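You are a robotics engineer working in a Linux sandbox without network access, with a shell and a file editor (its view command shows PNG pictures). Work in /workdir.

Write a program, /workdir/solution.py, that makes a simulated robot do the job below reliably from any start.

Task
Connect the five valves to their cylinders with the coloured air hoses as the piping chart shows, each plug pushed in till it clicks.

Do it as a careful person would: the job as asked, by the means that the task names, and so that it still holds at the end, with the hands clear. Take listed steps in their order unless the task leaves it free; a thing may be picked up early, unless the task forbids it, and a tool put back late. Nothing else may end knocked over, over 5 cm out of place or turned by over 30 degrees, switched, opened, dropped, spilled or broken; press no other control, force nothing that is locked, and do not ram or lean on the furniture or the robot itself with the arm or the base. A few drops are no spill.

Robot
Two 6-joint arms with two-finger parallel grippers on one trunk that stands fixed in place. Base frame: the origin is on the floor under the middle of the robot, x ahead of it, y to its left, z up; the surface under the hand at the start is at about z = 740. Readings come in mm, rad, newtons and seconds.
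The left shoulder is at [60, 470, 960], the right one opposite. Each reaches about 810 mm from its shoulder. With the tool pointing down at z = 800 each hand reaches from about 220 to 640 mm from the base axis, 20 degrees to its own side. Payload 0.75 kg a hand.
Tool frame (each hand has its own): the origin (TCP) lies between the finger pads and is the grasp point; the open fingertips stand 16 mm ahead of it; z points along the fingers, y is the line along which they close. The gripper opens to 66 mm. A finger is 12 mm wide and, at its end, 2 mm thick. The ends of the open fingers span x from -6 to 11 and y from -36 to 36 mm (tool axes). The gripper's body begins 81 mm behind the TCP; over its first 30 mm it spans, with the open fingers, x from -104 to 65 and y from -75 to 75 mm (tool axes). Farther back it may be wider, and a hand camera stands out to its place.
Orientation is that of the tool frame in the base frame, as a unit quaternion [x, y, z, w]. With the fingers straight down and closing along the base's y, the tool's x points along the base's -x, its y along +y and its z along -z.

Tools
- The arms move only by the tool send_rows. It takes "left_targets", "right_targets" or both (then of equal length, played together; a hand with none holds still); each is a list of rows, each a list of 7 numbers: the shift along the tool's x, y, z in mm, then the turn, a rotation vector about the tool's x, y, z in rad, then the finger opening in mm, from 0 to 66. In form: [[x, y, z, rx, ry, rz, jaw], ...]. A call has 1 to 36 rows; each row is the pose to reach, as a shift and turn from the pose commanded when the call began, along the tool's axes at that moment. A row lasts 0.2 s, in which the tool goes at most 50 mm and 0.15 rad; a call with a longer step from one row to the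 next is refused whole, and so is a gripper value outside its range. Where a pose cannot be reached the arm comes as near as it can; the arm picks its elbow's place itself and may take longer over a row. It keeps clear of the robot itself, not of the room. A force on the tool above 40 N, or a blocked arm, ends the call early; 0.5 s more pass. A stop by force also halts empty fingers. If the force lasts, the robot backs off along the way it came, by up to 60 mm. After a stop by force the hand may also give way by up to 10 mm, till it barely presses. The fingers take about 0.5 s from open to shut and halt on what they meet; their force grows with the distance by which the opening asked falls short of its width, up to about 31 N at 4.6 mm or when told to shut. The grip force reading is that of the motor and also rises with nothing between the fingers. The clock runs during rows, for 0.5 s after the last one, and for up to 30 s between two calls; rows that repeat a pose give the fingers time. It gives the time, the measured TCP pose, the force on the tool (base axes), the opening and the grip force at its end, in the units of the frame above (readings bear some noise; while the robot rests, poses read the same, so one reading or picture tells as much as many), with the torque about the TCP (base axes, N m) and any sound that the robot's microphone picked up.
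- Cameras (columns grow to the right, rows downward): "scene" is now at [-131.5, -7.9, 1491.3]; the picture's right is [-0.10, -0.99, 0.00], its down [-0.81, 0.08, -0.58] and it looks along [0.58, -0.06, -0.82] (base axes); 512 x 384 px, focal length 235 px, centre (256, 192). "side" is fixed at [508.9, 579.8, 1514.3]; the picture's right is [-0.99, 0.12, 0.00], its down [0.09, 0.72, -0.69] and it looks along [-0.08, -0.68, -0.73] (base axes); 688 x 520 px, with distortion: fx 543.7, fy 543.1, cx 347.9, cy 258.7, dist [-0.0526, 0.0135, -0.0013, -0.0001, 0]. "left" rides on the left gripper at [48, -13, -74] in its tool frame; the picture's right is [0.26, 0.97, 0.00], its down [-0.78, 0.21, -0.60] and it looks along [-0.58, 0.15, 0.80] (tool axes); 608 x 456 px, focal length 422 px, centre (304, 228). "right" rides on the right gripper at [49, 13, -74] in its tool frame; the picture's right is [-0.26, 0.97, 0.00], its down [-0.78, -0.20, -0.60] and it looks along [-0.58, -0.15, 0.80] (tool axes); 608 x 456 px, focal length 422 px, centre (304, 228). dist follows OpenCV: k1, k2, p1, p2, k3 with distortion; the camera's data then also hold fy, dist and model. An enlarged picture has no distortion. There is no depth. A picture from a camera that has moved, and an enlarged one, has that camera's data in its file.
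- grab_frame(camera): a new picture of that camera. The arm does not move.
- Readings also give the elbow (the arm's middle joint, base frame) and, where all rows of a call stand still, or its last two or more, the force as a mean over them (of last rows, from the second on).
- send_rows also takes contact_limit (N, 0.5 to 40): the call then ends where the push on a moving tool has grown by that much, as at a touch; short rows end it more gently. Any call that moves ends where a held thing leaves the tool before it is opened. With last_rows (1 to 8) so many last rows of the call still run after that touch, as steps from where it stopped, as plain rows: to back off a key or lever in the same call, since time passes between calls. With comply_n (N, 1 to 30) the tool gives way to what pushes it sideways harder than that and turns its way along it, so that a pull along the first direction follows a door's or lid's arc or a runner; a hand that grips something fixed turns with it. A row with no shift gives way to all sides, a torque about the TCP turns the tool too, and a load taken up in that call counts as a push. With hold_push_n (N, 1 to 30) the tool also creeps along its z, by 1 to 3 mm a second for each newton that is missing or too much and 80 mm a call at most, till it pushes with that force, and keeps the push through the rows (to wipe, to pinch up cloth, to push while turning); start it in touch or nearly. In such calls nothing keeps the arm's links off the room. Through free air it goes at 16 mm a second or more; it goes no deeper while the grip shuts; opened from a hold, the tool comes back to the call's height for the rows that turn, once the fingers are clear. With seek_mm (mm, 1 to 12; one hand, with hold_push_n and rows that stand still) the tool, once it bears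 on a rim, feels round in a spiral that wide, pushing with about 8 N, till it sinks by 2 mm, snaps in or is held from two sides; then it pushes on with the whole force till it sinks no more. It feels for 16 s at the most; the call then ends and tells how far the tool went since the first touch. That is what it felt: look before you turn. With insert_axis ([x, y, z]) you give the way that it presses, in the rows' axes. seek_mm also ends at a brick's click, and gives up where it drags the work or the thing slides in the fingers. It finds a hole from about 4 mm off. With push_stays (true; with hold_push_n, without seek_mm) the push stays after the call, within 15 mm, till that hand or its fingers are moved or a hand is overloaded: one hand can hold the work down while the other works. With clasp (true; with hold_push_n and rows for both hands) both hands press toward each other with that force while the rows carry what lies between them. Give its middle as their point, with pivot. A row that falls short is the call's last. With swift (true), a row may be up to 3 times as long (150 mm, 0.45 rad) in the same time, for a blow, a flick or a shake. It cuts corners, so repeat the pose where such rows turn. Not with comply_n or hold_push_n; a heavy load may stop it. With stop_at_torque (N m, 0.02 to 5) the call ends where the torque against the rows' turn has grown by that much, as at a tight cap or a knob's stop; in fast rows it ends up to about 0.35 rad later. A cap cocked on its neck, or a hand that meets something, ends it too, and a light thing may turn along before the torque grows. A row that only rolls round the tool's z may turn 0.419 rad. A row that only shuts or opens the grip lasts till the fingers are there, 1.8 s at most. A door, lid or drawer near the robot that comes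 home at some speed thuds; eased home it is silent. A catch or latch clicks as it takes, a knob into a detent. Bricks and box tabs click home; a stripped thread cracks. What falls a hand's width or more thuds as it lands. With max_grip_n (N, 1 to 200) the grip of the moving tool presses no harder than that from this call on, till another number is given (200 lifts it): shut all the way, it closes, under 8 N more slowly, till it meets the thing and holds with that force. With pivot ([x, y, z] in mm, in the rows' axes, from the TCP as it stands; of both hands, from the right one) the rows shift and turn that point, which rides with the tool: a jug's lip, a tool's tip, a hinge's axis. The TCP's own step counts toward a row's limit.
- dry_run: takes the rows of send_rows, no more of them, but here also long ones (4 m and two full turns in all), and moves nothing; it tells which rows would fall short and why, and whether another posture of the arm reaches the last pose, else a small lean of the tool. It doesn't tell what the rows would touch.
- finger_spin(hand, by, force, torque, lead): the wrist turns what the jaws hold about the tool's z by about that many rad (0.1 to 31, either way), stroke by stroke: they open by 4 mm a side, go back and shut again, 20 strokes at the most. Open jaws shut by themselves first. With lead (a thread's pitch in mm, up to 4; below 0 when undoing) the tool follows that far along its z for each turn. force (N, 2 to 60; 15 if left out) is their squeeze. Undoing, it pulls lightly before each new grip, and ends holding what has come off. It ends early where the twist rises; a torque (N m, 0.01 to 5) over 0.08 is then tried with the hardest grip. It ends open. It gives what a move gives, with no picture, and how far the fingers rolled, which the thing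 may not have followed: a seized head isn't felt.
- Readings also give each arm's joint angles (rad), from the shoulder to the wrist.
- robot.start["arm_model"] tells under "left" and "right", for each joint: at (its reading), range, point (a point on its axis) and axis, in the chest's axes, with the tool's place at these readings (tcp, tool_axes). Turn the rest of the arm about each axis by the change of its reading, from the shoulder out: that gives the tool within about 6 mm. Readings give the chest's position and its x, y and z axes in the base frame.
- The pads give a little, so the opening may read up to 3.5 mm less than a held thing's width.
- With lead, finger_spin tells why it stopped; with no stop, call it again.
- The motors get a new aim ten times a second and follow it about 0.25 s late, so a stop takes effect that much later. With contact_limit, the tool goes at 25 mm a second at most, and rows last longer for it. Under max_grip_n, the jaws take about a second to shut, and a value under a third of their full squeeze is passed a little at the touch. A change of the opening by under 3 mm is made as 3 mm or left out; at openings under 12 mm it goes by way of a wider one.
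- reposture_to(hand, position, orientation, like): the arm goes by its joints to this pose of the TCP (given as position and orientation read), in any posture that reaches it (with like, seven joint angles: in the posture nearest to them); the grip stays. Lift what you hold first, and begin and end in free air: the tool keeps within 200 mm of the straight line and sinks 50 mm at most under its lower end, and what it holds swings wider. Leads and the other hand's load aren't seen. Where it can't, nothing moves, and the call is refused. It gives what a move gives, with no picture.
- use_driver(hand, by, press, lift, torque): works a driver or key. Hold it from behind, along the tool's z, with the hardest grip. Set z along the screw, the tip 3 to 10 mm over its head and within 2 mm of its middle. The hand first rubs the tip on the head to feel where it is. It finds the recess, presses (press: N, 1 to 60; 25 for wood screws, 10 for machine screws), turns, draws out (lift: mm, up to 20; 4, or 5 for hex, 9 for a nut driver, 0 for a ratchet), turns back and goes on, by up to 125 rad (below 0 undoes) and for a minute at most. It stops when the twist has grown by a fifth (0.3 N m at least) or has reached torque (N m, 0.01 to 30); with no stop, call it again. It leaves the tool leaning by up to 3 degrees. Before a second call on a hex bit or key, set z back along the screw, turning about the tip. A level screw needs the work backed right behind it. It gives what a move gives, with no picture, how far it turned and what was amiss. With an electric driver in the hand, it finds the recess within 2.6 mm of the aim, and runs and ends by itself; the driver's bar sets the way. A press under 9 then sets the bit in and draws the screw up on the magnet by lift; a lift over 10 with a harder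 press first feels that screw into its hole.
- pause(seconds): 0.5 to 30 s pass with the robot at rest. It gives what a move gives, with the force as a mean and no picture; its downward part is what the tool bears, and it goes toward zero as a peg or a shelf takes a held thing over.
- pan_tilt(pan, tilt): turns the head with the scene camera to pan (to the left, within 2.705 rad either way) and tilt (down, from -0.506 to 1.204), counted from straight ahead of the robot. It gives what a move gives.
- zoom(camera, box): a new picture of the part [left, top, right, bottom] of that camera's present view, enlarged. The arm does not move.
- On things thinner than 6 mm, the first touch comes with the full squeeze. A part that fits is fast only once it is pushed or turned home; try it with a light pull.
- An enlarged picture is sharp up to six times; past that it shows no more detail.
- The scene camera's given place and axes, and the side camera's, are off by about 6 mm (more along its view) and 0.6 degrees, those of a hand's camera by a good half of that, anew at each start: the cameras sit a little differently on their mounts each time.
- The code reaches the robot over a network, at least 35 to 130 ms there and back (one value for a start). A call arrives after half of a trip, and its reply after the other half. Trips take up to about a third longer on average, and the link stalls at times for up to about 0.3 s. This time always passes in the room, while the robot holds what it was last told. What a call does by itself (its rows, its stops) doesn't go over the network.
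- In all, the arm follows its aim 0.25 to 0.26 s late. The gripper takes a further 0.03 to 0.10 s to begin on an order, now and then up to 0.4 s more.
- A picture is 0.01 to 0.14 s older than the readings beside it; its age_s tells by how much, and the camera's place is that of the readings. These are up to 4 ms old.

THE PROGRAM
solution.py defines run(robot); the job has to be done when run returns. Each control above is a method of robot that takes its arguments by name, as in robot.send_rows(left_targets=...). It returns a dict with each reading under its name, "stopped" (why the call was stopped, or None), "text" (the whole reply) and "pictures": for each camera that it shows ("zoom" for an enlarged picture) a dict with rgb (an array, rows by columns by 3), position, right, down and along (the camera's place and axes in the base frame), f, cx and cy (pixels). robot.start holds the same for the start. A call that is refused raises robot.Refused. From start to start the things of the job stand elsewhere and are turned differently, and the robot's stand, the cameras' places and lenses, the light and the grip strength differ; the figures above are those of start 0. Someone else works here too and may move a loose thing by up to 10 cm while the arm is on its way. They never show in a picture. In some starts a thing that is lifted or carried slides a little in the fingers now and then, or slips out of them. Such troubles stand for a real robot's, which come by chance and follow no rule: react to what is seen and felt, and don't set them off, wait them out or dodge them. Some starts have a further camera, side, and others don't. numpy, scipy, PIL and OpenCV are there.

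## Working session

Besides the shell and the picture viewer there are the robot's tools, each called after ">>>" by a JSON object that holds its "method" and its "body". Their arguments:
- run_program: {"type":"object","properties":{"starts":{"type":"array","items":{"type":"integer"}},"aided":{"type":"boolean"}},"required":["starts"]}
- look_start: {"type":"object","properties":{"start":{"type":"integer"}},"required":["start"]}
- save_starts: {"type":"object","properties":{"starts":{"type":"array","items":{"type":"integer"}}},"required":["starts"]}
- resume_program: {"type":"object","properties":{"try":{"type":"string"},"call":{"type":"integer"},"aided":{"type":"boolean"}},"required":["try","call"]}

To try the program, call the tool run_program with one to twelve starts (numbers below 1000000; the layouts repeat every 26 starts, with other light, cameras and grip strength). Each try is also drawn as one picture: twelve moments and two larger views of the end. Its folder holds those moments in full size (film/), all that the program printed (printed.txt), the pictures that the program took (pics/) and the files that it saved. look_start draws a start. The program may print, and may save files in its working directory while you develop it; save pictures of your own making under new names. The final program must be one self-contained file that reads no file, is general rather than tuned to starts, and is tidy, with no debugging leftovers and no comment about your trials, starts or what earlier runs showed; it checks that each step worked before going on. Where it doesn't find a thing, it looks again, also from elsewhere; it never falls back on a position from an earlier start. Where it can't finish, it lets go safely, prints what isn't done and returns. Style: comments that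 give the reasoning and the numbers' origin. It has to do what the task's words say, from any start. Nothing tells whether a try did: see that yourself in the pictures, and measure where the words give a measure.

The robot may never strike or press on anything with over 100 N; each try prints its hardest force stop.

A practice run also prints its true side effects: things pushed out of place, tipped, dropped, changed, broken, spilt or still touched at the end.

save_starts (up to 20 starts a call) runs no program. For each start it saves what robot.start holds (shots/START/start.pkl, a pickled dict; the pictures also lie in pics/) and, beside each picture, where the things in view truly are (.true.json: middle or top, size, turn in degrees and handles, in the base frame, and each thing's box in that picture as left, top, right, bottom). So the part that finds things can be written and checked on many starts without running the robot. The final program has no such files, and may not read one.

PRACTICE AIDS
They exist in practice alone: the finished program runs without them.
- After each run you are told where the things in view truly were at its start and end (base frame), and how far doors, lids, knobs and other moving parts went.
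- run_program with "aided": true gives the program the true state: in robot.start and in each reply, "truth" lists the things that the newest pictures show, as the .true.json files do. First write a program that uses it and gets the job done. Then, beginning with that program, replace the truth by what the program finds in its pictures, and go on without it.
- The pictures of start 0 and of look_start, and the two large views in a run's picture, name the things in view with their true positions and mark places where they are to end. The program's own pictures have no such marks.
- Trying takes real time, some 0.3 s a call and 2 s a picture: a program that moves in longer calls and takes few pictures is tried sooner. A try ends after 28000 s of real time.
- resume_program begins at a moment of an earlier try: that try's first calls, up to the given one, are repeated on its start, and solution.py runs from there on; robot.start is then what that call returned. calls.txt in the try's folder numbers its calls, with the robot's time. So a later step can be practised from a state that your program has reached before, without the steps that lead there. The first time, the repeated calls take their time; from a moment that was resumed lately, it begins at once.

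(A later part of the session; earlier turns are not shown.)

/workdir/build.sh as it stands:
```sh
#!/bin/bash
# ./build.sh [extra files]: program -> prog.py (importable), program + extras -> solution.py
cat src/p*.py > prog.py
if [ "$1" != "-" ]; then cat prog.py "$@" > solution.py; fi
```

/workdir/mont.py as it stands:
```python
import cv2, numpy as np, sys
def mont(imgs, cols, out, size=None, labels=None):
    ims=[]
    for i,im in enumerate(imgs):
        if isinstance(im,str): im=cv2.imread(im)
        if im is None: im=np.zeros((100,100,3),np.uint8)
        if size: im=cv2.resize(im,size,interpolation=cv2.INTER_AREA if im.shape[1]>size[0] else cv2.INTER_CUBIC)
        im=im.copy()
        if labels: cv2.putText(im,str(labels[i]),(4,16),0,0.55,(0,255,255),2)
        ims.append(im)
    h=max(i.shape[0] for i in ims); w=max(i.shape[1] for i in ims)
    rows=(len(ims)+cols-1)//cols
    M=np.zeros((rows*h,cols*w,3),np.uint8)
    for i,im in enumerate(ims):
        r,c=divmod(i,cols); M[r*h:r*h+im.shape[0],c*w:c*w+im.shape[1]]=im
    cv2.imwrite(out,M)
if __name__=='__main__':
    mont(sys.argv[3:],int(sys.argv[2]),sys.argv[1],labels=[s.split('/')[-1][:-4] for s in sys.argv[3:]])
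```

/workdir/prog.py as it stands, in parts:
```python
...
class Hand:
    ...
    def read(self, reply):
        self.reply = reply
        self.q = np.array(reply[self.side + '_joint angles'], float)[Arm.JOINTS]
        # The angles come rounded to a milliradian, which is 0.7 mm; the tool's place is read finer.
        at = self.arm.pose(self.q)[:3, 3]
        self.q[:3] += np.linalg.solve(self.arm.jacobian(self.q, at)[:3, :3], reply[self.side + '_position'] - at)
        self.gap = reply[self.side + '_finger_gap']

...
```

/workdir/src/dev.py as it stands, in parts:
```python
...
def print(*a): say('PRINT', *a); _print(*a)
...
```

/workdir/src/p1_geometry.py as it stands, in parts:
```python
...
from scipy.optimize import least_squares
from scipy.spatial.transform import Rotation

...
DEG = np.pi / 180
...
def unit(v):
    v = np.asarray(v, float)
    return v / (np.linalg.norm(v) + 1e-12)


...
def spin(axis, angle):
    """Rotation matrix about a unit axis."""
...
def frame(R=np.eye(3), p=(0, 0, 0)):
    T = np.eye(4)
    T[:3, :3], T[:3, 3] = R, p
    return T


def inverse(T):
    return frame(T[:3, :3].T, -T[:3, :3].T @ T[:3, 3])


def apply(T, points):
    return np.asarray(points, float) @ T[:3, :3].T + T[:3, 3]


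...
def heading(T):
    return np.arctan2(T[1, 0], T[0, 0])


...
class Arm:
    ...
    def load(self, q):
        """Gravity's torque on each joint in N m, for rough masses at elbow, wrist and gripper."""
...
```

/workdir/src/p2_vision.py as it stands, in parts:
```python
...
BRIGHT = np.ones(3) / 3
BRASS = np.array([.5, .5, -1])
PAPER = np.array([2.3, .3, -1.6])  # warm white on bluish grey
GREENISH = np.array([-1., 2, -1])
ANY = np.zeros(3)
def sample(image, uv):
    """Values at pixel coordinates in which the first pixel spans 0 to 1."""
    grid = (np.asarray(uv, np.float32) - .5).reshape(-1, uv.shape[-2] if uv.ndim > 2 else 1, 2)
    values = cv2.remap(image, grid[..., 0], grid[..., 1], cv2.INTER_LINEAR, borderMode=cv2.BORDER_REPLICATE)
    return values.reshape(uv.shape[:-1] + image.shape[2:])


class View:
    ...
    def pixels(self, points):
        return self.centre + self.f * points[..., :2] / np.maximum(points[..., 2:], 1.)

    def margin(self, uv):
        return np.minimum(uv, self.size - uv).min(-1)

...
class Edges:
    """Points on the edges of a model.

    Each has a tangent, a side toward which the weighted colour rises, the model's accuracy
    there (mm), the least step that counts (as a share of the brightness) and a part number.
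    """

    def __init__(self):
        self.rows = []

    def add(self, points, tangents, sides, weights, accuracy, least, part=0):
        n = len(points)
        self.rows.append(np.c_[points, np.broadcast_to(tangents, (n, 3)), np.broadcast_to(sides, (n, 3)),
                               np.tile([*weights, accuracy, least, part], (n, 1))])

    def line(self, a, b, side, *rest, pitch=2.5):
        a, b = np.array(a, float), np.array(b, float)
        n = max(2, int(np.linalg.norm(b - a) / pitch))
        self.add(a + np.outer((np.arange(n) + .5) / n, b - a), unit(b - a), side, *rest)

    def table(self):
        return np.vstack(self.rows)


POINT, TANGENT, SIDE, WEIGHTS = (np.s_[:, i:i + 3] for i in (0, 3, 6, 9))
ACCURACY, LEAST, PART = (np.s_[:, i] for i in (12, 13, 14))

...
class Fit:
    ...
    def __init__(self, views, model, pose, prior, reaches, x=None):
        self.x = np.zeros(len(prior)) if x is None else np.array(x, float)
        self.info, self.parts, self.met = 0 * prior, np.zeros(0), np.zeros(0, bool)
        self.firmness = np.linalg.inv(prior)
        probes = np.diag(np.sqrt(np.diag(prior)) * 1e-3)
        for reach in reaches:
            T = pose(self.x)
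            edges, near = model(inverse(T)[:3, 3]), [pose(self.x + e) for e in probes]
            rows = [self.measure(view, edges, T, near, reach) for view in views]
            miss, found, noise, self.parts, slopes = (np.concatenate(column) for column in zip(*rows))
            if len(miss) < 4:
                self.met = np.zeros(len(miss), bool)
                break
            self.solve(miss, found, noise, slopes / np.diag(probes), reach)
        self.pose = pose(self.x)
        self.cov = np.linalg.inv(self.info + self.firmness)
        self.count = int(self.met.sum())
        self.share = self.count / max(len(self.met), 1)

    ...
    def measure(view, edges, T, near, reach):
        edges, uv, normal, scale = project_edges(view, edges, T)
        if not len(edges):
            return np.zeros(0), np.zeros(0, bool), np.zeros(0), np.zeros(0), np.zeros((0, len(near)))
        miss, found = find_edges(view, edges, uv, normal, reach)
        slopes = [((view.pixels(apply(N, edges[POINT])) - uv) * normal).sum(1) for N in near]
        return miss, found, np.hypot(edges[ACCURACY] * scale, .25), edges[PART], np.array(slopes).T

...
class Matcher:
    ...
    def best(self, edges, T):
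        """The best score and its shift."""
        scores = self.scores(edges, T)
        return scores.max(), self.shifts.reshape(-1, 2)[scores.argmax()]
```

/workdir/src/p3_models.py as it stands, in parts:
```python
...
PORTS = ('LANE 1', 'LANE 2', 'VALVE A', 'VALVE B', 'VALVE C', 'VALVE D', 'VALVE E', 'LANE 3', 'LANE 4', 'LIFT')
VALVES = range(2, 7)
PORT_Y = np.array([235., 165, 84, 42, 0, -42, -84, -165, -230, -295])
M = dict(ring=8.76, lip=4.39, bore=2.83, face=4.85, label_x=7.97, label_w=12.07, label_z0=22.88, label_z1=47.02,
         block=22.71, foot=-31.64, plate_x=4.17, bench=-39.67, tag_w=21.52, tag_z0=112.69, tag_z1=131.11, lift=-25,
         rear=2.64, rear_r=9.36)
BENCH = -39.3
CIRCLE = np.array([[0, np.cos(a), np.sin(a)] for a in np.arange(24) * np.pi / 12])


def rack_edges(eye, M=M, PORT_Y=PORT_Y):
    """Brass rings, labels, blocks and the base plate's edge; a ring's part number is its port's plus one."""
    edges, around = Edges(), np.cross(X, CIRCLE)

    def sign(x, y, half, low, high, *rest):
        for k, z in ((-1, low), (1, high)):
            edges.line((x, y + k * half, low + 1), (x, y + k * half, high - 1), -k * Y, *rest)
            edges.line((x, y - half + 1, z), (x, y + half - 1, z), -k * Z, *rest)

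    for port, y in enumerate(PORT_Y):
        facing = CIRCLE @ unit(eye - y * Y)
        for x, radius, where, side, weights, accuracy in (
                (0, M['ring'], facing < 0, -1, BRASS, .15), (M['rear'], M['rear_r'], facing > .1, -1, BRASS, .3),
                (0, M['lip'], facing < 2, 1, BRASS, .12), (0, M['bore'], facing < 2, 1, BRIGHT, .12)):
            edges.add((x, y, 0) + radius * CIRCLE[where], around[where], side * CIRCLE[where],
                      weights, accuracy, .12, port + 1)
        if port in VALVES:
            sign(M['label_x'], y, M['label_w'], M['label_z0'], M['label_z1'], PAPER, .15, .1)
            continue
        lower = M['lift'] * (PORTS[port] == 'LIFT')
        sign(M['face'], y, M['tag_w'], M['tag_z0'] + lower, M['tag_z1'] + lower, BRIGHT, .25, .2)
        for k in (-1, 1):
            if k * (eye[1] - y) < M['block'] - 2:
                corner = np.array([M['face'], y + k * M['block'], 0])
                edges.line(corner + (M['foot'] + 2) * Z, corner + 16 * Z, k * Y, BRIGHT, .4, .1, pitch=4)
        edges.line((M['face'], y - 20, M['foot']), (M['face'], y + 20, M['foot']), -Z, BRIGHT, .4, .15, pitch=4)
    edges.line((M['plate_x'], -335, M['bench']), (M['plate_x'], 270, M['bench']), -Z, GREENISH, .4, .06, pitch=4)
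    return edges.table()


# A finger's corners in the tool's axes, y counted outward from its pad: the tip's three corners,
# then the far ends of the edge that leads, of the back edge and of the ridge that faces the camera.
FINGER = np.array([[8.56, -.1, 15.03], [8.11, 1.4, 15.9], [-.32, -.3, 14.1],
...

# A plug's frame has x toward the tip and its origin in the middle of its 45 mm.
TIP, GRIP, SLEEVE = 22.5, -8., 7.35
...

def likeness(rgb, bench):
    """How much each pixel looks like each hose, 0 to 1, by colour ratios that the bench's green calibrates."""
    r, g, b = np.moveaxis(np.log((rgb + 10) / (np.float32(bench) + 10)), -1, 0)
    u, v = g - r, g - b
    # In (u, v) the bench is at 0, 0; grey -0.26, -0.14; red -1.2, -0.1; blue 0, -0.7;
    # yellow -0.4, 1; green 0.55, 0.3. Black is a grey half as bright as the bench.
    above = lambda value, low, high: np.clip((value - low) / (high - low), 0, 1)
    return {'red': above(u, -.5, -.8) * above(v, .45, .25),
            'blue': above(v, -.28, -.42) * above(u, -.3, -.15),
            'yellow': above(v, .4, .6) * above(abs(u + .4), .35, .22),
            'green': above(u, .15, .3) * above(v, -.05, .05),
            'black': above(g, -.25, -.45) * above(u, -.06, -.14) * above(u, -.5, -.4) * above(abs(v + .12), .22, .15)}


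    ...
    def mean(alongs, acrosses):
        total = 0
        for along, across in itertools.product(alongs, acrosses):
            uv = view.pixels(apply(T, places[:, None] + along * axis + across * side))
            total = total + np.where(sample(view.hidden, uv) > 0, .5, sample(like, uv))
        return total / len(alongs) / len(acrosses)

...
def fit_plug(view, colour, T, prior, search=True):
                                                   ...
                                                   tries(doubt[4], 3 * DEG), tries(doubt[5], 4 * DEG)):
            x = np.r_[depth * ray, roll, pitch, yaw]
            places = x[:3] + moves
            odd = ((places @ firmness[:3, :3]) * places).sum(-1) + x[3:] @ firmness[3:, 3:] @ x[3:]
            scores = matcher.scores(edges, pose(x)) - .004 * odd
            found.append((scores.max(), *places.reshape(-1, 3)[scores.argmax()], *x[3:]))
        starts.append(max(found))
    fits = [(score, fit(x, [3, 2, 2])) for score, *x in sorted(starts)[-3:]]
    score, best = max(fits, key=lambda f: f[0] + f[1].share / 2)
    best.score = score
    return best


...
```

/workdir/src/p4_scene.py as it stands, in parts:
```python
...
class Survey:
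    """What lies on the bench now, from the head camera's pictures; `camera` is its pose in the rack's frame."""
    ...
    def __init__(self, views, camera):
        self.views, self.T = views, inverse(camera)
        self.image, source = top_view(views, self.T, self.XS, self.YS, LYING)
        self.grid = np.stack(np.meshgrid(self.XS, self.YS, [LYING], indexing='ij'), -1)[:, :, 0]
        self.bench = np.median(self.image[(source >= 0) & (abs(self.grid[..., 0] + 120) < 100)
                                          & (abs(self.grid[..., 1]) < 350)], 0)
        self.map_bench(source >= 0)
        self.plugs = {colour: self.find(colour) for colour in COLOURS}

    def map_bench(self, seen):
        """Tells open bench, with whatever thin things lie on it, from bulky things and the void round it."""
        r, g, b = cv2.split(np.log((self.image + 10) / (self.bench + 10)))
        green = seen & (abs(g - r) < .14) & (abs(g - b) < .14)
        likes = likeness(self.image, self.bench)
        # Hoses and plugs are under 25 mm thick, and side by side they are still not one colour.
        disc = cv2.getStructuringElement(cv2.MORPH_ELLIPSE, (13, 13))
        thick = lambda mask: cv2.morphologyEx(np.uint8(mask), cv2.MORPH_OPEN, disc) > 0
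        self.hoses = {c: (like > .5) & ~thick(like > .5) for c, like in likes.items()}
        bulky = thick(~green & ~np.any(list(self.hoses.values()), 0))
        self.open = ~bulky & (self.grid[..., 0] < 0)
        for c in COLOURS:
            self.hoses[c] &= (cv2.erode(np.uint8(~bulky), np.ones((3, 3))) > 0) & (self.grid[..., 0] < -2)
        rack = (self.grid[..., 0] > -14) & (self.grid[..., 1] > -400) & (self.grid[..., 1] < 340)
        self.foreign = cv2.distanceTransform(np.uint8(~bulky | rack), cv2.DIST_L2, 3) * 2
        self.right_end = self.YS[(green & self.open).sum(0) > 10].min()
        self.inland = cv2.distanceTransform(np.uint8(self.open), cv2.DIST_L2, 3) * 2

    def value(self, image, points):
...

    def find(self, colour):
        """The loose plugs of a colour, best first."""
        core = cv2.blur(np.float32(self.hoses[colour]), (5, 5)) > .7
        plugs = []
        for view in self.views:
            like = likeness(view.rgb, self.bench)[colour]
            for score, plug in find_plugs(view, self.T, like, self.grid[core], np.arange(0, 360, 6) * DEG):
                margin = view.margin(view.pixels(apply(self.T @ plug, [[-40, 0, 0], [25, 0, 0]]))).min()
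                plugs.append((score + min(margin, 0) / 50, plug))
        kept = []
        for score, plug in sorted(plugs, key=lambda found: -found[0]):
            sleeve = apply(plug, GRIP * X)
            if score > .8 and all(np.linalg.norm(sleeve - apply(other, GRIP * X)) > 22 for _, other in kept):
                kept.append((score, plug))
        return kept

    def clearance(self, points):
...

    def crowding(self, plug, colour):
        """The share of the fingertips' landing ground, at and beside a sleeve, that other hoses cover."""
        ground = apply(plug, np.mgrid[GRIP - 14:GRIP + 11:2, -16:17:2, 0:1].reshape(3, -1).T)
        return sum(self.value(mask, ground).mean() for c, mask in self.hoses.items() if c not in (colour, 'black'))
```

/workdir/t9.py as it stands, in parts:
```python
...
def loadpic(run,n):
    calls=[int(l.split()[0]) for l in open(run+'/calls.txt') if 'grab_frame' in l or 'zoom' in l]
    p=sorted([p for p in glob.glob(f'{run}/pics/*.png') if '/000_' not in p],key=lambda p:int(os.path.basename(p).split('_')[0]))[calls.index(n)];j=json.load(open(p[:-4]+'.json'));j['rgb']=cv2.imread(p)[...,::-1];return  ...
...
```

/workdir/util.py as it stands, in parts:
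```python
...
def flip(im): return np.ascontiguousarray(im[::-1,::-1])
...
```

```bash
cd /workdir && grep -E "TAKE|PLUG|LAY|PRINT|NONE" runs/021_start0/dev.txt | cut -c1-110 | head -40; python3 - <<'E'
import cv2,glob
from mont import mont
ims=[cv2.imread(f'shots/{n}/pics/'+sorted(__import__('os').listdir(f'shots/{n}/pics'))[0]) for n in (3,)]
import os;print(os.listdir('shots/3/pics'), os.listdir('runs/015_start3/pics')[:40])
E
```

```text
[31 52s] TAKE left yellow [-33.1 164.2 -31.3] yaw 89 pitch 0.0 lean 0 roll 36 back crowd 0.00
[41 68s] LAY [-115.   244.2  -31.3] yaw 89 pitch 0.0
[49 79s] TAKE right green [ -57.6 -225.   -31.3] yaw -87 pitch 0.0 lean 40 roll 24  crowd 0.01
[59 96s] PLUG green LANE 4 0.0
[106 147s] TAKE right green [-74.6 138.  -31.3] yaw 69 pitch 0.0 lean 40 roll 0  crowd 0.00
[116 163s] PLUG green VALVE E 0.0
[164 216s] TAKE left red [-142.7  107.9  -31.3] yaw 101 pitch 0.0 lean 0 roll 0  crowd 0.00
[174 232s] LAY [-145.   147.9  -31.3] yaw 71 pitch 0.0
[182 243s] TAKE left red [-152.6  153.   -31.3] yaw 87 pitch 0.0 lean 20 roll 0  crowd 0.00
[194 263s] LAY [-175.   193.   -31.3] yaw 87 pitch 0.0
[202 274s] TAKE right yellow [ -53.8 -295.2  -31.3] yaw -67 pitch 0.0 lean 40 roll 12  crowd 0.00
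[212 290s] PLUG yellow VALVE C 0.0
[243 325s] TAKE left yellow [-216.   170.9  -31.3] yaw 98 pitch 0.0 lean 40 roll -12  crowd 0.13
[253 343s] PLUG yellow LANE 2 0.0
[309 405s] TAKE left red [-177.9  198.8  -31.3] yaw 92 pitch 0.0 lean 40 roll -12  crowd 0.00
[319 423s] PLUG red LANE 1 0.0
[349 458s] TAKE left red [-182.2 -106.8  -31.3] yaw -83 pitch 0.0 lean 40 roll 0  crowd 0.00
[359 472s] PLUG red VALVE A 0.0
[390 510s] TAKE right black [-136.2 -360.7  -31.3] yaw -62 pitch 0.0 lean 40 roll 0  crowd 0.00
[400 526s] PLUG black LIFT -8.0
[403 531s] PRINT black hose to LIFT: the port does not show
[405 534s] LAY [-120.  -296.4  -31.3] yaw -0 pitch 0.0
[413 545s] TAKE right blue [-262.7 -182.   -31.3] yaw -87 pitch 0.0 lean 40 roll -12  crowd 0.00
[423 561s] PLUG blue LANE 3 0.0
[510 651s] TAKE right black [-220.3   85.8  -31.3] yaw 78 pitch 0.0 lean 40 roll 12  crowd 0.00
[520 665s] PLUG black VALVE D 0.0
[553 705s] TAKE right black [-149.5 -361.5  -31.3] yaw -64 pitch 0.0 lean 40 roll 0  crowd 0.00
[563 721s] PLUG black LIFT -8.0
['000_scene.png', '000_left.json', '000_left.png', '000_side.true.json', '000_scene.json', '000_scene.true.json', '000_right.true.json', '000_right.png', '000_left.true.json', '000_side.json', '000_right.json', '000_side.png'] ['014_left.png', '028_right.json', '007_zoom.json', '043_right.json', '049_right.json', '047_right.json', '000_scene.png', '030_right.json', '005_zoom.png', '000_left.json', '016_left.json', '000_left.png', '049_right.png', '021_left.json', '000_scene.json', '047_right.png', '035_right.png', '011_left.png', '007_zoom.png', '041_right.json', '028_right.png', '037_right.png', '018_left.png', '026_right.json', '035_right.json', '000_right.png', '011_left.json', '033_right.png', '009_left.json', '018_left.json', '033_right.json',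 '026_right.png', '014_left.json', '043_right.png', '037_right.json', '006_zoom.json', '006_zoom.png', '004_scene.json', '030_right.png', '009_left.png']
```

```bash
cd /workdir && cp -r src old/src_021 && python3 - <<'E'
import re
def sub(path, old, new, count=1):
    s=open(path).read(); assert s.count(old)>=1, (path, old[:60]); open(path,'w').write(s.replace(old,new) if count==0 else s.replace(old,new,count))
p='src/p3_models.py'
s=open(p).read()
a=s.index("M = dict(ring"); b=s.index("# A finger's corners")
s=s[:a]+'''BENCH = -39.3
BLOCK_X, BLOCK_HALF, BLOCK_FOOT = 4.85, 22.7, -31.85  # the block that bears a cylinder's port
CIRCLE = np.array([[0, np.cos(a), np.sin(a)] for a in np.arange(24) * np.pi / 12])


def rack_edges(eye):
    """Brass rings, labels, blocks and the base plate's edge, as seen from a point."""
    edges, around = Edges(), np.cross(X, CIRCLE)

    def label(x, y, half, low, high, *rest):
        for k, z in ((-1, low), (1, high)):
            edges.line((x, y + k * half, low + 1), (x, y + k * half, high - 1), -k * Y, *rest)
            edges.line((x, y - half + 1, z), (x, y + half - 1, z), -k * Z, *rest)

    for port, y in enumerate(PORT_Y):
        facing = CIRCLE @ unit(eye - y * Y)
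        # The brass ring's front rim, its rear rim (often lost in a glint), the grey lip and the bore.
        for x, radius, where, side, weights, accuracy in (
                (0, 8.87, facing < 0, -1, BRASS, .25), (2.64, 9.38, facing > .1, -1, BRASS, .35),
                (0, 4.32, facing < 2, 1, BRASS, .12), (0, 3.25, facing < 2, 1, BRIGHT, .15)):
            edges.add((x, y, 0) + radius * CIRCLE[where], around[where], side * CIRCLE[where], weights, accuracy, .12)
        if port in VALVES:
            label(7.97, y, 12.07, 22.88, 47.02, PAPER, .15, .1)
            continue
        shorter = 25 * (PORTS[port] == 'LIFT')
        label(BLOCK_X, y, 21.5, 112.7 - shorter, 131.1 - shorter, BRIGHT, .25, .2)
        for k in (-1, 1):
            if k * (eye[1] - y) < BLOCK_HALF - 2:
                corner = np.array([BLOCK_X, y + k * BLOCK_HALF, 0])
                edges.line(corner + (BLOCK_FOOT + 2) * Z, corner + 16 * Z, k * Y, BRIGHT, .4, .1, pitch=4)
        edges.line((BLOCK_X, y - 20, BLOCK_FOOT), (BLOCK_X, y + 20, BLOCK_FOOT), -Z, BRIGHT, .4, .15, pitch=4)
    edges.line((4.17, -335, -39.65), (4.17, 270, -39.65), -Z, GREENISH, .4, .06, pitch=4)
    return edges.table()


'''+s[b:]
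a=s.index("# A plug's frame has x"); b=s.index("def likeness")
s=s[:a]+'''# A plug's frame has x toward the tip and its origin in the middle of its 45 mm. From the hose on it has
# a cone, the coloured sleeve by which it is gripped, a steel hexagon and the nipple.
REAR, SHOULDER, GRIP, HEX_REAR, HEX_FRONT, TIP = -22.5, -18.4, -8., 2.2, 9.2, 22.5
REAR_RADIUS, SLEEVE, HEX_RADIUS, NIPPLE = 5., 7.35, 8.5, 3.
LYING = BENCH + 8  # height of a lying plug's axis
HOSE_LENGTH = 453.  # between the plugs' middles
# Colour weights that rise from bench, steel or finger to the sleeve.
COLOURS = {'red': (1, -.6, -.4), 'blue': (-.5, -.5, 1), 'yellow': (.6, .4, -1), 'green': (-1.2, 1.5, -.3),
           'black': (0, -.7, -.3)}
PLUG_HULL = np.vstack([HEX_RADIUS * CIRCLE + x * X for x in (REAR, HEX_FRONT)])


def seat(port):
    """The frame of a plug that is home: its hexagon meets the port."""
    return frame(p=(-HEX_FRONT, PORT_Y[port], 0))


def plug_edges(eye, colour):
    """Outline of the sleeve, the hexagon and, where it shows, the nipple, as seen from a point."""
    edges, tint, around = Edges(), COLOURS[colour], np.cross(X, CIRCLE)
    aside = np.hypot(eye[1], eye[2]) + 1e-6
    toward = eye * (0, 1, 1) / aside

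    def flanks(first, narrow, last, wide, *rest):
        graze = (wide + (wide - narrow) * (eye[0] - last) / (last - first)) / aside
        for k in (-1, 1) if abs(graze) < .9 else ():
            out = graze * toward + k * np.sqrt(1 - graze ** 2) * np.cross(X, toward)
            edges.line(first * X + narrow * out, last * X + wide * out, -out, *rest, pitch=1.3)

    flanks(SHOULDER + 1, SLEEVE, HEX_REAR - 2, SLEEVE, tint, .1, .08)
    flanks(REAR, REAR_RADIUS, SHOULDER, SLEEVE, tint, .15, .08)
    # The cone's wide rim is the outline where the cone faces the eye, else its narrow one.
    wall = CIRCLE @ eye - SLEEVE
    cone = wall - (SLEEVE - REAR_RADIUS) / (SHOULDER - REAR) * (eye[0] - SHOULDER)
    rim = (wall < 0) & (cone > 0)
    edges.add(SHOULDER * X + SLEEVE * CIRCLE[rim], around[rim], -CIRCLE[rim], tint, .1, .08)
    rim = (cone * (REAR - eye[0]) < 0) & (abs(CIRCLE @ toward) < .7)
    edges.add(REAR * X + REAR_RADIUS * CIRCLE[rim], around[rim], X, tint, .3, .08)
    rim = CIRCLE @ toward > .3 if eye[0] < REAR - aside else []
    edges.add(REAR * X + REAR_RADIUS * CIRCLE[rim], around[rim], X, ANY, .15, .06)
    corners = HEX_RADIUS * CIRCLE[::4]
    faces = CIRCLE[2::4] @ eye - SLEEVE > .1 * np.linalg.norm(eye)
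    for i in range(6):
        a, b = corners[i], corners[(i + 1) % 6]
        if faces[i]:
            edges.line(a + HEX_REAR * X, b + HEX_REAR * X, -X, tint, .15, .08, pitch=1.3)
            edges.line(a + HEX_FRONT * X, b + HEX_FRONT * X, -X, ANY, .1, .06, pitch=1.3)
        if faces[i] or faces[i - 1]:
            edges.line(a + HEX_REAR * X, a + HEX_FRONT * X, np.cross(X, a) - a, ANY, .1, .06, pitch=1.6)
    bare = HEX_FRONT + 1 + max(0, (HEX_FRONT - eye[0]) / aside) * 9
    if bare < TIP - 3:
        flanks(bare, NIPPLE, TIP - 1, NIPPLE, ANY, .2, .1)
    return edges.table()


'''+s[b:]
s=s.replace('''    score, best = max(fits, key=lambda f: f[0] + f[1].share / 2)
    best.score = score
    return best
''','''    return max(fits, key=lambda f: f[0] + f[1].share / 2)[1]


def find_hose(view, colour, T):
    """The frame on a bare hose that lies near the frame T (to camera), or None.

    The camera looks along the hose, so only its heading and its place across are sought.
    """
    ground = view.pixels(apply(T, np.mgrid[-50:35:3, -45:46:3, -8:-7].reshape(3, -1).T))
    ground = ground[(view.margin(ground) > 1) & (sample(view.hidden, ground) == 0)]
    if len(ground) < 50:
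        return None
    like = likeness(view.rgb, np.median(sample(view.rgb, ground), 0))[colour]
    like = np.where(view.hidden > 0, np.float32(.4), like)
    stretch = np.mgrid[-18:19:3, -2:3:2, -5:-4].reshape(3, -1).T  # 5 mm lower than a plug's axis
    tries = [frame(spin(Z, yaw), (GRIP, across, 0)) for yaw in np.arange(-30, 31, 3) * DEG for across in range(-24, 25)]
    scores = np.array([sample(like, view.pixels(apply(T @ F, stretch))).mean() - abs(F[1, 3]) / 400 for F in tries])
    if scores.max() < .55:
        return None
    F = np.mean([F for F, score in zip(tries, scores) if score > scores.max() - .04], 0)
    return T @ frame(spin(Z, heading(F)), F[:3, 3]) @ frame(p=-GRIP * X)
''')
open(p,'w').write(s)

p='src/p2_vision.py'
sub(p,'''    there (mm), the least step that counts (as a share of the brightness) and a part number.''','''    there (mm) and the least step that counts (as a share of the brightness).''')
sub(p,"accuracy, least, part=0):","accuracy, least):")
sub(p,"accuracy, least, part], (n, 1))","accuracy, least], (n, 1))")
sub(p,"ACCURACY, LEAST, PART = (np.s_[:, i] for i in (12, 13, 14))","ACCURACY, LEAST = np.s_[:, 12], np.s_[:, 13]")
sub(p,"self.info, self.parts, self.met = 0 * prior, np.zeros(0), np.zeros(0, bool)","self.info, self.met = 0 * prior, np.zeros(0, bool)")
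sub(p,"miss, found, noise, self.parts, slopes =","miss, found, noise, slopes =")
sub(p,"np.zeros(0, bool), np.zeros(0), np.zeros(0), np.zeros((0","np.zeros(0, bool), np.zeros(0), np.zeros((0")
sub(p,".25), edges[PART], np.array(slopes).T",".25), np.array(slopes).T")

p='src/p1_geometry.py'
sub(p,"from scipy.spatial.transform import Rotation","from scipy.sparse.csgraph import dijkstra\nfrom scipy.spatial import KDTree\nfrom scipy.spatial.transform import Rotation")

p='src/p4_scene.py'
sub(p,'''        self.plugs = {colour: self.find(colour) for colour in COLOURS}
''','''        self.lines = {colour: self.trace(colour) for colour in COLOURS}
        self.plugs = {colour: self.find(colour) for colour in COLOURS}
''')
sub(p,'''    def find(self, colour):
        """The loose plugs of a colour, best first."""
''','''    def trace(self, colour):
        """The middle line of what shows of a hose, as points 5 mm apart, bridged where others cross it."""
        _, labels, stats, _ = cv2.connectedComponentsWithStats(np.uint8(self.hoses[colour]))
        areas = stats[labels, cv2.CC_STAT_AREA] * self.hoses[colour]
        points, end = self.grid[areas > 12], areas[areas > 12].argmax() if areas.max() > 30 else None
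        if end is None:
            return np.zeros((0, 3))
        tree = KDTree(points)
        graph = tree.sparse_distance_matrix(tree, 36, output_type='coo_matrix').tocsr().power(2)
        # The place farthest along the hose from any of its points is an end, and from there the other end.
        for _ in range(2):
            cost, before = dijkstra(graph, indices=end, return_predecessors=True)
            gone = np.zeros(len(points))
            for i in np.argsort(cost)[1:np.isfinite(cost).sum()]:
                hop = np.linalg.norm(points[i] - points[before[i]])
                gone[i] = gone[before[i]] + (hop if hop < 3 else -hop / 2)
            end = gone.argmax()
        path = [end]
        while before[path[-1]] >= 0:
            path.append(before[path[-1]])
        line = np.array([points[near].mean(0) for near in tree.query_ball_point(points[path], 9)])
        along = np.r_[0, np.linalg.norm(np.diff(line, axis=0), axis=1).cumsum()]
        return np.array([np.interp(np.arange(0, along[-1] + 1, 5), along, values) for values in line.T]).T

    def find(self, colour):
        """The loose plugs of a colour, best first; one that shows less clearly counts only at an end of its hose."""
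''')
sub(p,'''            if score > .8 and all(np.linalg.norm(sleeve - apply(other, GRIP * X)) > 22 for _, other in kept):
                kept.append((score, plug))
        return kept
''','''            line = self.lines[colour]
            at_end = len(line) and np.linalg.norm(line[[0, -1]] - sleeve, axis=1).min() < 20
            if score > 1.25 - .25 * at_end and all(np.linalg.norm(sleeve - apply(k, GRIP * X)) > 22 for k in kept):
                kept.append(plug)
        return kept

    def shows_plug(self, port, colour):
        """Whether a port holds a sleeve of the colour."""
        points = apply(self.T @ seat(port), np.mgrid[-20:-3:2, -3:4:3, 0:1].reshape(3, -1).T)
        view = max(self.views, key=lambda view: view.margin(view.pixels(points)).min())
        return likeness(sample(view.rgb, view.pixels(points)), self.bench)[colour].mean()
''')
s=open(p).read(); a=s.index("    def crowding")
s=s[:a]+'''    def crowding(self, plug, colours):
        """From 0 to 1 as hoses of these colours come within 21 to 12 mm of where the fingers grip."""
        others = apply(inverse(plug), np.vstack([self.lines[c] for c in colours] + [1000 * Z])) - GRIP * X
        others[:, 0] = np.maximum(abs(others[:, 0]) - 5, 0) * 2
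        return np.clip((21 - np.linalg.norm(others, axis=1).min()) / 9, 0, 1)
'''
open(p,'w').write(s)
E
cat > t12.py <<'E'
from t9 import *
def surveys(run):
    D=pickle.load(open(run+'/log.pkl','rb'))
    for l in D['log']:
        if l['kind']=='survey':
            n=l['n']
            try: views=[loadpic(run,n-k)[0] for k in range(l['count'])]
            except ValueError: continue
            yield n,views,l['camera'],D
def show(S):
    im=(255*(S.image[...,::-1]/255)**.75).astype('uint8')
    px=lambda p:(int((p[1]-S.YS[0])/2),int((p[0]-S.XS[0])/2))
    for c,l in S.lines.items():
        if len(l): cv2.polylines(im,[np.array([px(p) for p in l])],False,(255,255,255),1);[cv2.circle(im,px(p),4,(255,0,255),1) for p in l[[0,-1]]]
    for c,l in S.plugs.items():
        for F in l: cv2.arrowedLine(im,px(F[:3,3]),px(apply(F,[50,0,0])),(0,255,255),1)
    return flip(im)
if __name__=='__main__':
    ims=[]
    for run in sys.argv[1:]:
        for n,views,cam,D in surveys(run):
            t=time.time();S=Survey(views,cam);ims.append(show(S))
            print(n,[len(l)*5 for l in S.lines.values()],np.array([S.shows_plug(p,c) for p,c in enumerate(D['colours'])]),'%.1fs'%(time.time()-t))
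    mont(ims,3,'v/a.png')
E
./build.sh - && python3 t12.py runs/021_start0
```

```text
7 [465, 465, 460, 460, 565] [0.   0.   0.   0.   0.   0.   0.   0.   0.   0.61] 1.0s
31 [465, 465, 460, 460, 565] [0.   0.   0.   0.   0.   0.   0.   0.   0.   0.63] 0.9s
49 [465, 465, 460, 195, 570] [0.  0.  0.  0.  0.  0.  0.  0.  0.  0.6] 0.9s
106 [465, 465, 460, 460, 565] [0.  0.  0.  0.  0.  0.  0.  0.  1.  0.6] 0.7s
164 [465, 465, 460, 460, 235] [0.   0.   0.   0.   0.   0.   1.   0.   1.   0.64] 0.7s
182 [465, 465, 460, 460, 225] [0.   0.   0.   0.   0.   0.   1.   0.   1.   0.64] 0.9s
202 [215, 465, 460, 460, 235] [0.   0.   0.   0.   0.   0.   1.   0.   1.   0.66] 0.8s
243 [250, 465, 155, 430, 230] [0.   0.   0.   0.   1.   0.   1.   0.   1.   0.61] 0.8s
309 [465, 465, 155, 415, 470] [0.  1.  0.  0.  1.  0.  1.  0.  1.  0.6] 0.8s
349 [460, 465, 160, 415, 520] [1.  1.  0.  0.  1.  0.  1.  0.  1.  0.6] 0.8s
390 [455, 465, 160, 420, 465] [1.  1.  1.  0.  1.  0.  1.  0.  1.  0.6] 0.8s
413 [455, 465, 155, 420, 460] [1.   1.   1.   0.   1.   0.   1.   0.   1.   0.61] 0.7s
510 [455, 315, 155, 425, 225] [1.   1.   1.   0.   1.   0.   1.   1.   1.   0.61] 0.7s
553 [455, 315, 155, 430, 230] [1.   1.   1.   0.   1.   0.86 1.   1.   1.   0.59] 0.6s
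594 [455, 315, 155, 430, 230] [1.   1.   1.   0.   1.   0.86 1.   1.   1.   0.87] 0.6s
```

View /workdir/v/a.png

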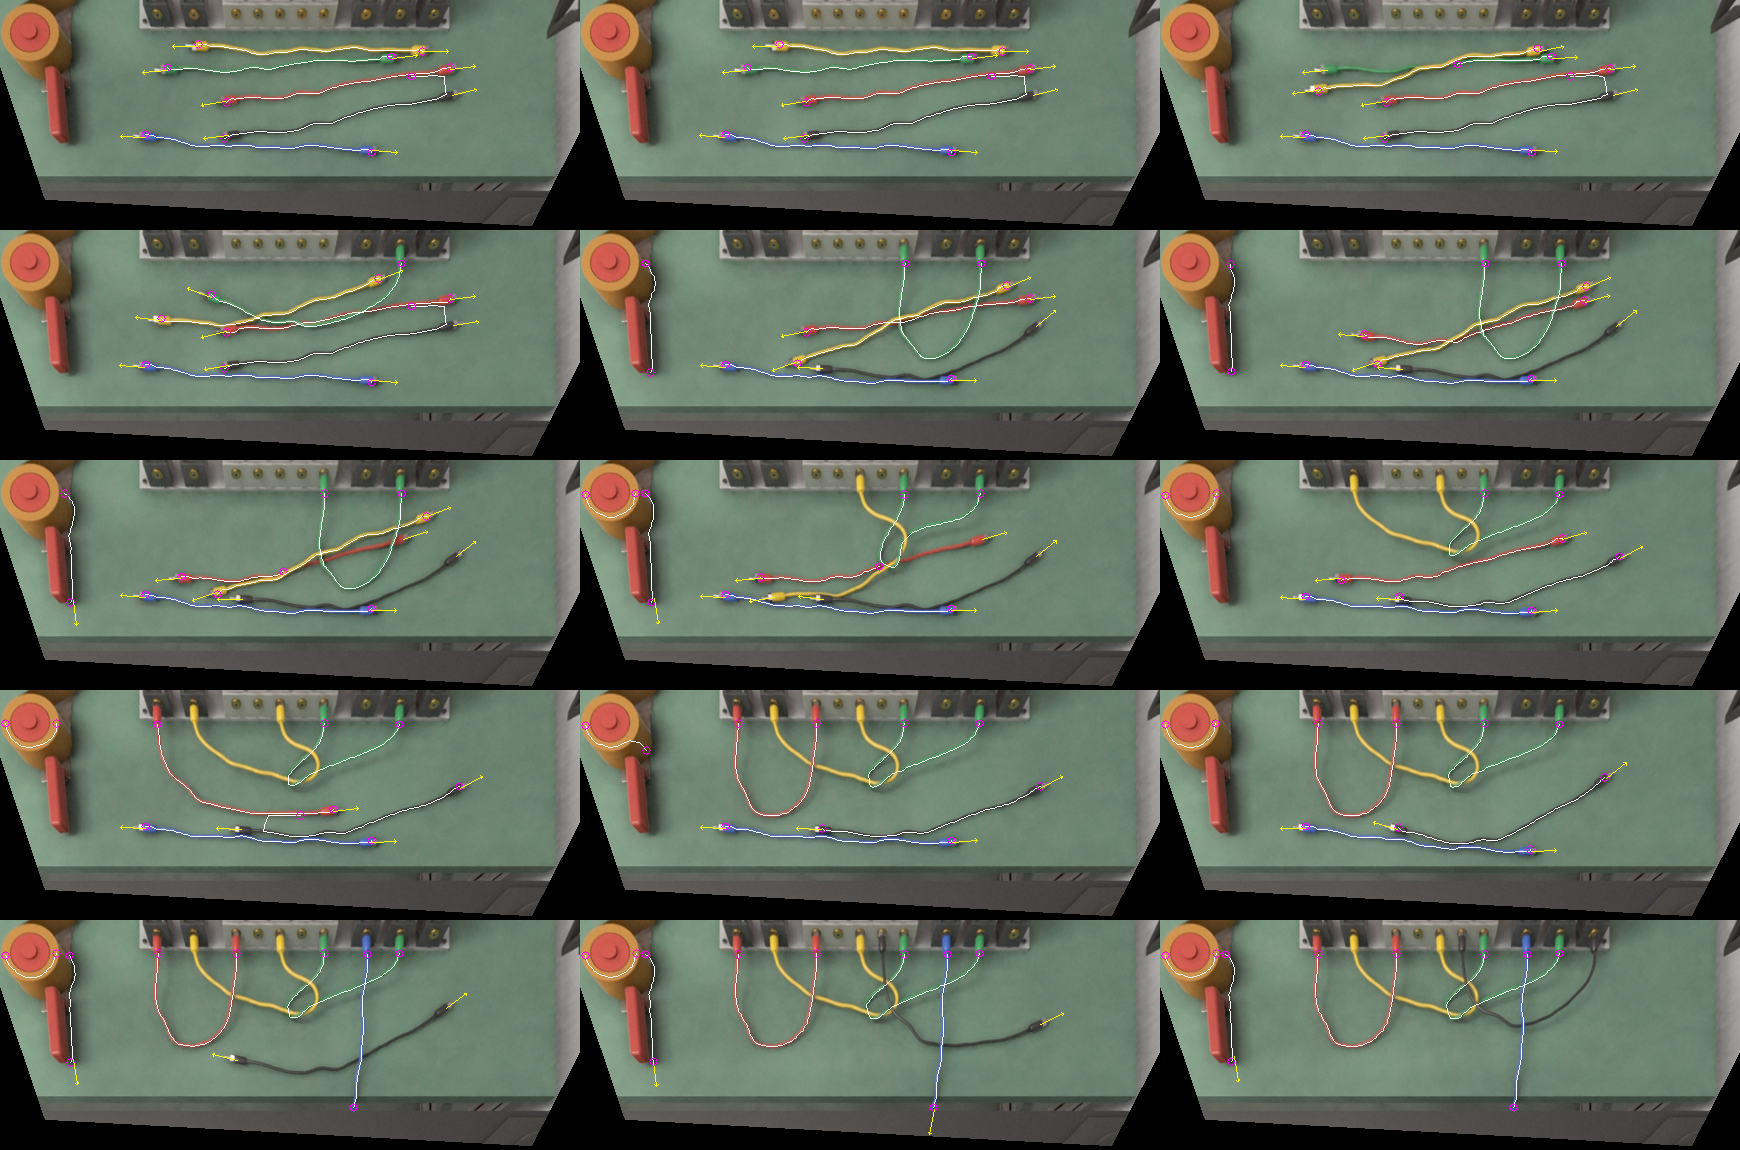

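```bash
cd /workdir && cat > ed.py <<'E'
def sub(path, old, new):
    path='src/'+path; s=open(path).read(); assert s.count(old)==1, (path, s.count(old), old[:70]); open(path,'w').write(s.replace(old,new))
def cut(path, start, end, new):
    path='src/'+path; s=open(path).read(); assert s.count(start)==1,(path,s.count(start),start); a=s.index(start); b=len(s) if end is None else s.index(end,a+1); open(path,'w').write(s[:a]+new+s[b:])
P1,P2,P3,P4,P5,P6,P7,DEV='p1_geometry.py p2_vision.py p3_models.py p4_scene.py p5_hand.py p6_plan.py p7_job.py dev.py'.split()
E
python3 - <<'E'
from ed import *
cut(P4,"    def trace(self","    def find(self",'''    def trace(self, colour):
        """The middle line of what shows of a hose, as points 5 mm apart; it may pass under other hoses."""
        grown = lambda colours, size: cv2.dilate(np.uint8(sum(self.hoses[c] for c in colours)), np.ones((size, size))) > 0
        own = self.hoses[colour] & (self.foreign > 12)
        if colour == 'black':  # the shaded side of any hose looks black
            own &= ~grown(set(COLOURS) - {colour}, 5)
        _, labels, stats, _ = cv2.connectedComponentsWithStats(np.uint8(own))
        ways = grown(COLOURS, 5)
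        points, areas = self.grid[ways], (stats[labels, cv2.CC_STAT_AREA] * own)[ways]
        if not (areas > 40).any():
            return np.zeros((0, 3))
        tree, own, end = KDTree(points), areas > 8, areas.argmax()
        graph = tree.sparse_distance_matrix(tree, 3, output_type='coo_matrix').multiply(np.where(own, 1, 12)).tocsr()
        # The place farthest along the hose from any of its points is an end, and from there the other end.
        for _ in range(2):
            cost, before = dijkstra(graph, indices=end, return_predecessors=True)
            gains = np.linalg.norm(points - points[np.maximum(before, 0)], axis=1) * np.where(own, 1, -.4)
            gone = np.zeros(len(points))
            for i in np.argsort(cost)[1:np.isfinite(cost).sum()]:
                gone[i] = gone[before[i]] + gains[i]
            end = gone.argmax()
        path = [end]
        while before[path[-1]] >= 0:
            path.append(before[path[-1]])
        line = np.array([np.average(points[near], 0, own[near] + .01) for near in tree.query_ball_point(points[path], 9)])
        along = np.r_[0, np.linalg.norm(np.diff(line, axis=0), axis=1).cumsum()]
        return np.array([np.interp(np.arange(0, along[-1] + 1, 5), along, values) for values in line.T]).T

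''')
sub(P4,"        core = cv2.blur(np.float32(self.hoses[colour]), (5, 5)) > .7\n","        core = (cv2.blur(np.float32(self.hoses[colour]), (5, 5)) > .7) & (self.foreign > 18)\n")
sub(P4,"        self.inland = cv2.distanceTransform(np.uint8(self.open), cv2.DIST_L2, 3) * 2\n","")
sub(P4,"self.bench)[colour].mean()\n","self.bench)[colour].mean() > .25\n")
E
sed -i 's/np.array(\[S.shows_plug(p,c) for/np.array([int(S.shows_plug(p,c)) for/' t12.py; ./build.sh - && python3 t12.py runs/021_start0 runs/021_start1
```

```text
7 [465, 465, 460, 460, 480] [0 0 0 0 0 0 0 0 0 1] 0.8s
31 [465, 465, 460, 460, 480] [0 0 0 0 0 0 0 0 0 1] 0.8s
49 [465, 465, 460, 460, 480] [0 0 0 0 0 0 0 0 0 1] 0.8s
106 [465, 465, 460, 460, 480] [0 0 0 0 0 0 0 0 1 1] 0.8s
164 [465, 465, 460, 460, 465] [0 0 0 0 0 0 1 0 1 1] 0.7s
182 [465, 465, 460, 460, 465] [0 0 0 0 0 0 1 0 1 1] 0.7s
202 [465, 465, 460, 460, 465] [0 0 0 0 0 0 1 0 1 1] 0.7s
243 [465, 465, 455, 330, 460] [0 0 0 0 1 0 1 0 1 1] 0.7s
309 [465, 465, 435, 310, 470] [0 1 0 0 1 0 1 0 1 1] 0.6s
349 [460, 465, 435, 305, 470] [1 1 0 0 1 0 1 0 1 1] 0.6s
390 [455, 465, 435, 320, 460] [1 1 1 0 1 0 1 0 1 1] 0.6s
413 [455, 465, 435, 320, 460] [1 1 1 0 1 0 1 0 1 1] 1.0s
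510 [455, 295, 435, 340, 465] [1 1 1 0 1 0 1 1 1 1] 0.7s
553 [455, 300, 440, 315, 455] [1 1 1 0 1 1 1 1 1 1] 0.6s
594 [455, 300, 440, 345, 440] [1 1 1 0 1 1 1 1 1 1] 0.6s
7 [465, 460, 460, 460, 485] [0 0 0 0 0 0 0 0 0 1] 1.0s
31 [465, 460, 460, 460, 485] [0 0 0 0 0 0 0 0 0 1] 1.0s
49 [465, 460, 460, 460, 485] [0 0 0 0 0 0 0 0 0 1] 1.0s
116 [460, 460, 465, 465, 485] [1 0 0 0 0 0 0 0 0 1] 0.9s
134 [455, 460, 460, 460, 485] [1 0 0 0 0 0 0 0 0 1] 0.9s
175 [460, 460, 450, 470, 475] [1 0 0 0 1 0 0 0 0 1] 0.8s
216 [460, 460, 450, 460, 460] [1 1 0 0 1 0 0 0 0 1] 1.0s
285 [455, 460, 455, 460, 465] [1 1 1 0 1 0 0 0 0 1] 0.8s
343 [455, 460, 455, 460, 460] [1 1 1 0 1 0 0 0 1 1] 0.8s
384 [455, 465, 455, 455, 460] [1 1 1 0 1 0 1 0 1 1] 0.9s
424 [455, 465, 455, 460, 460] [1 1 1 0 1 0 1 0 1 1] 0.7s
465 [455, 465, 455, 455, 450] [1 1 1 0 1 1 1 0 1 1] 0.7s
505 [455, 455, 455, 455, 450] [1 1 1 0 1 1 1 1 1 1] 0.7s
565 [455, 440, 455, 455, 450] [1 1 1 1 1 1 1 1 1 1] 0.7s
```

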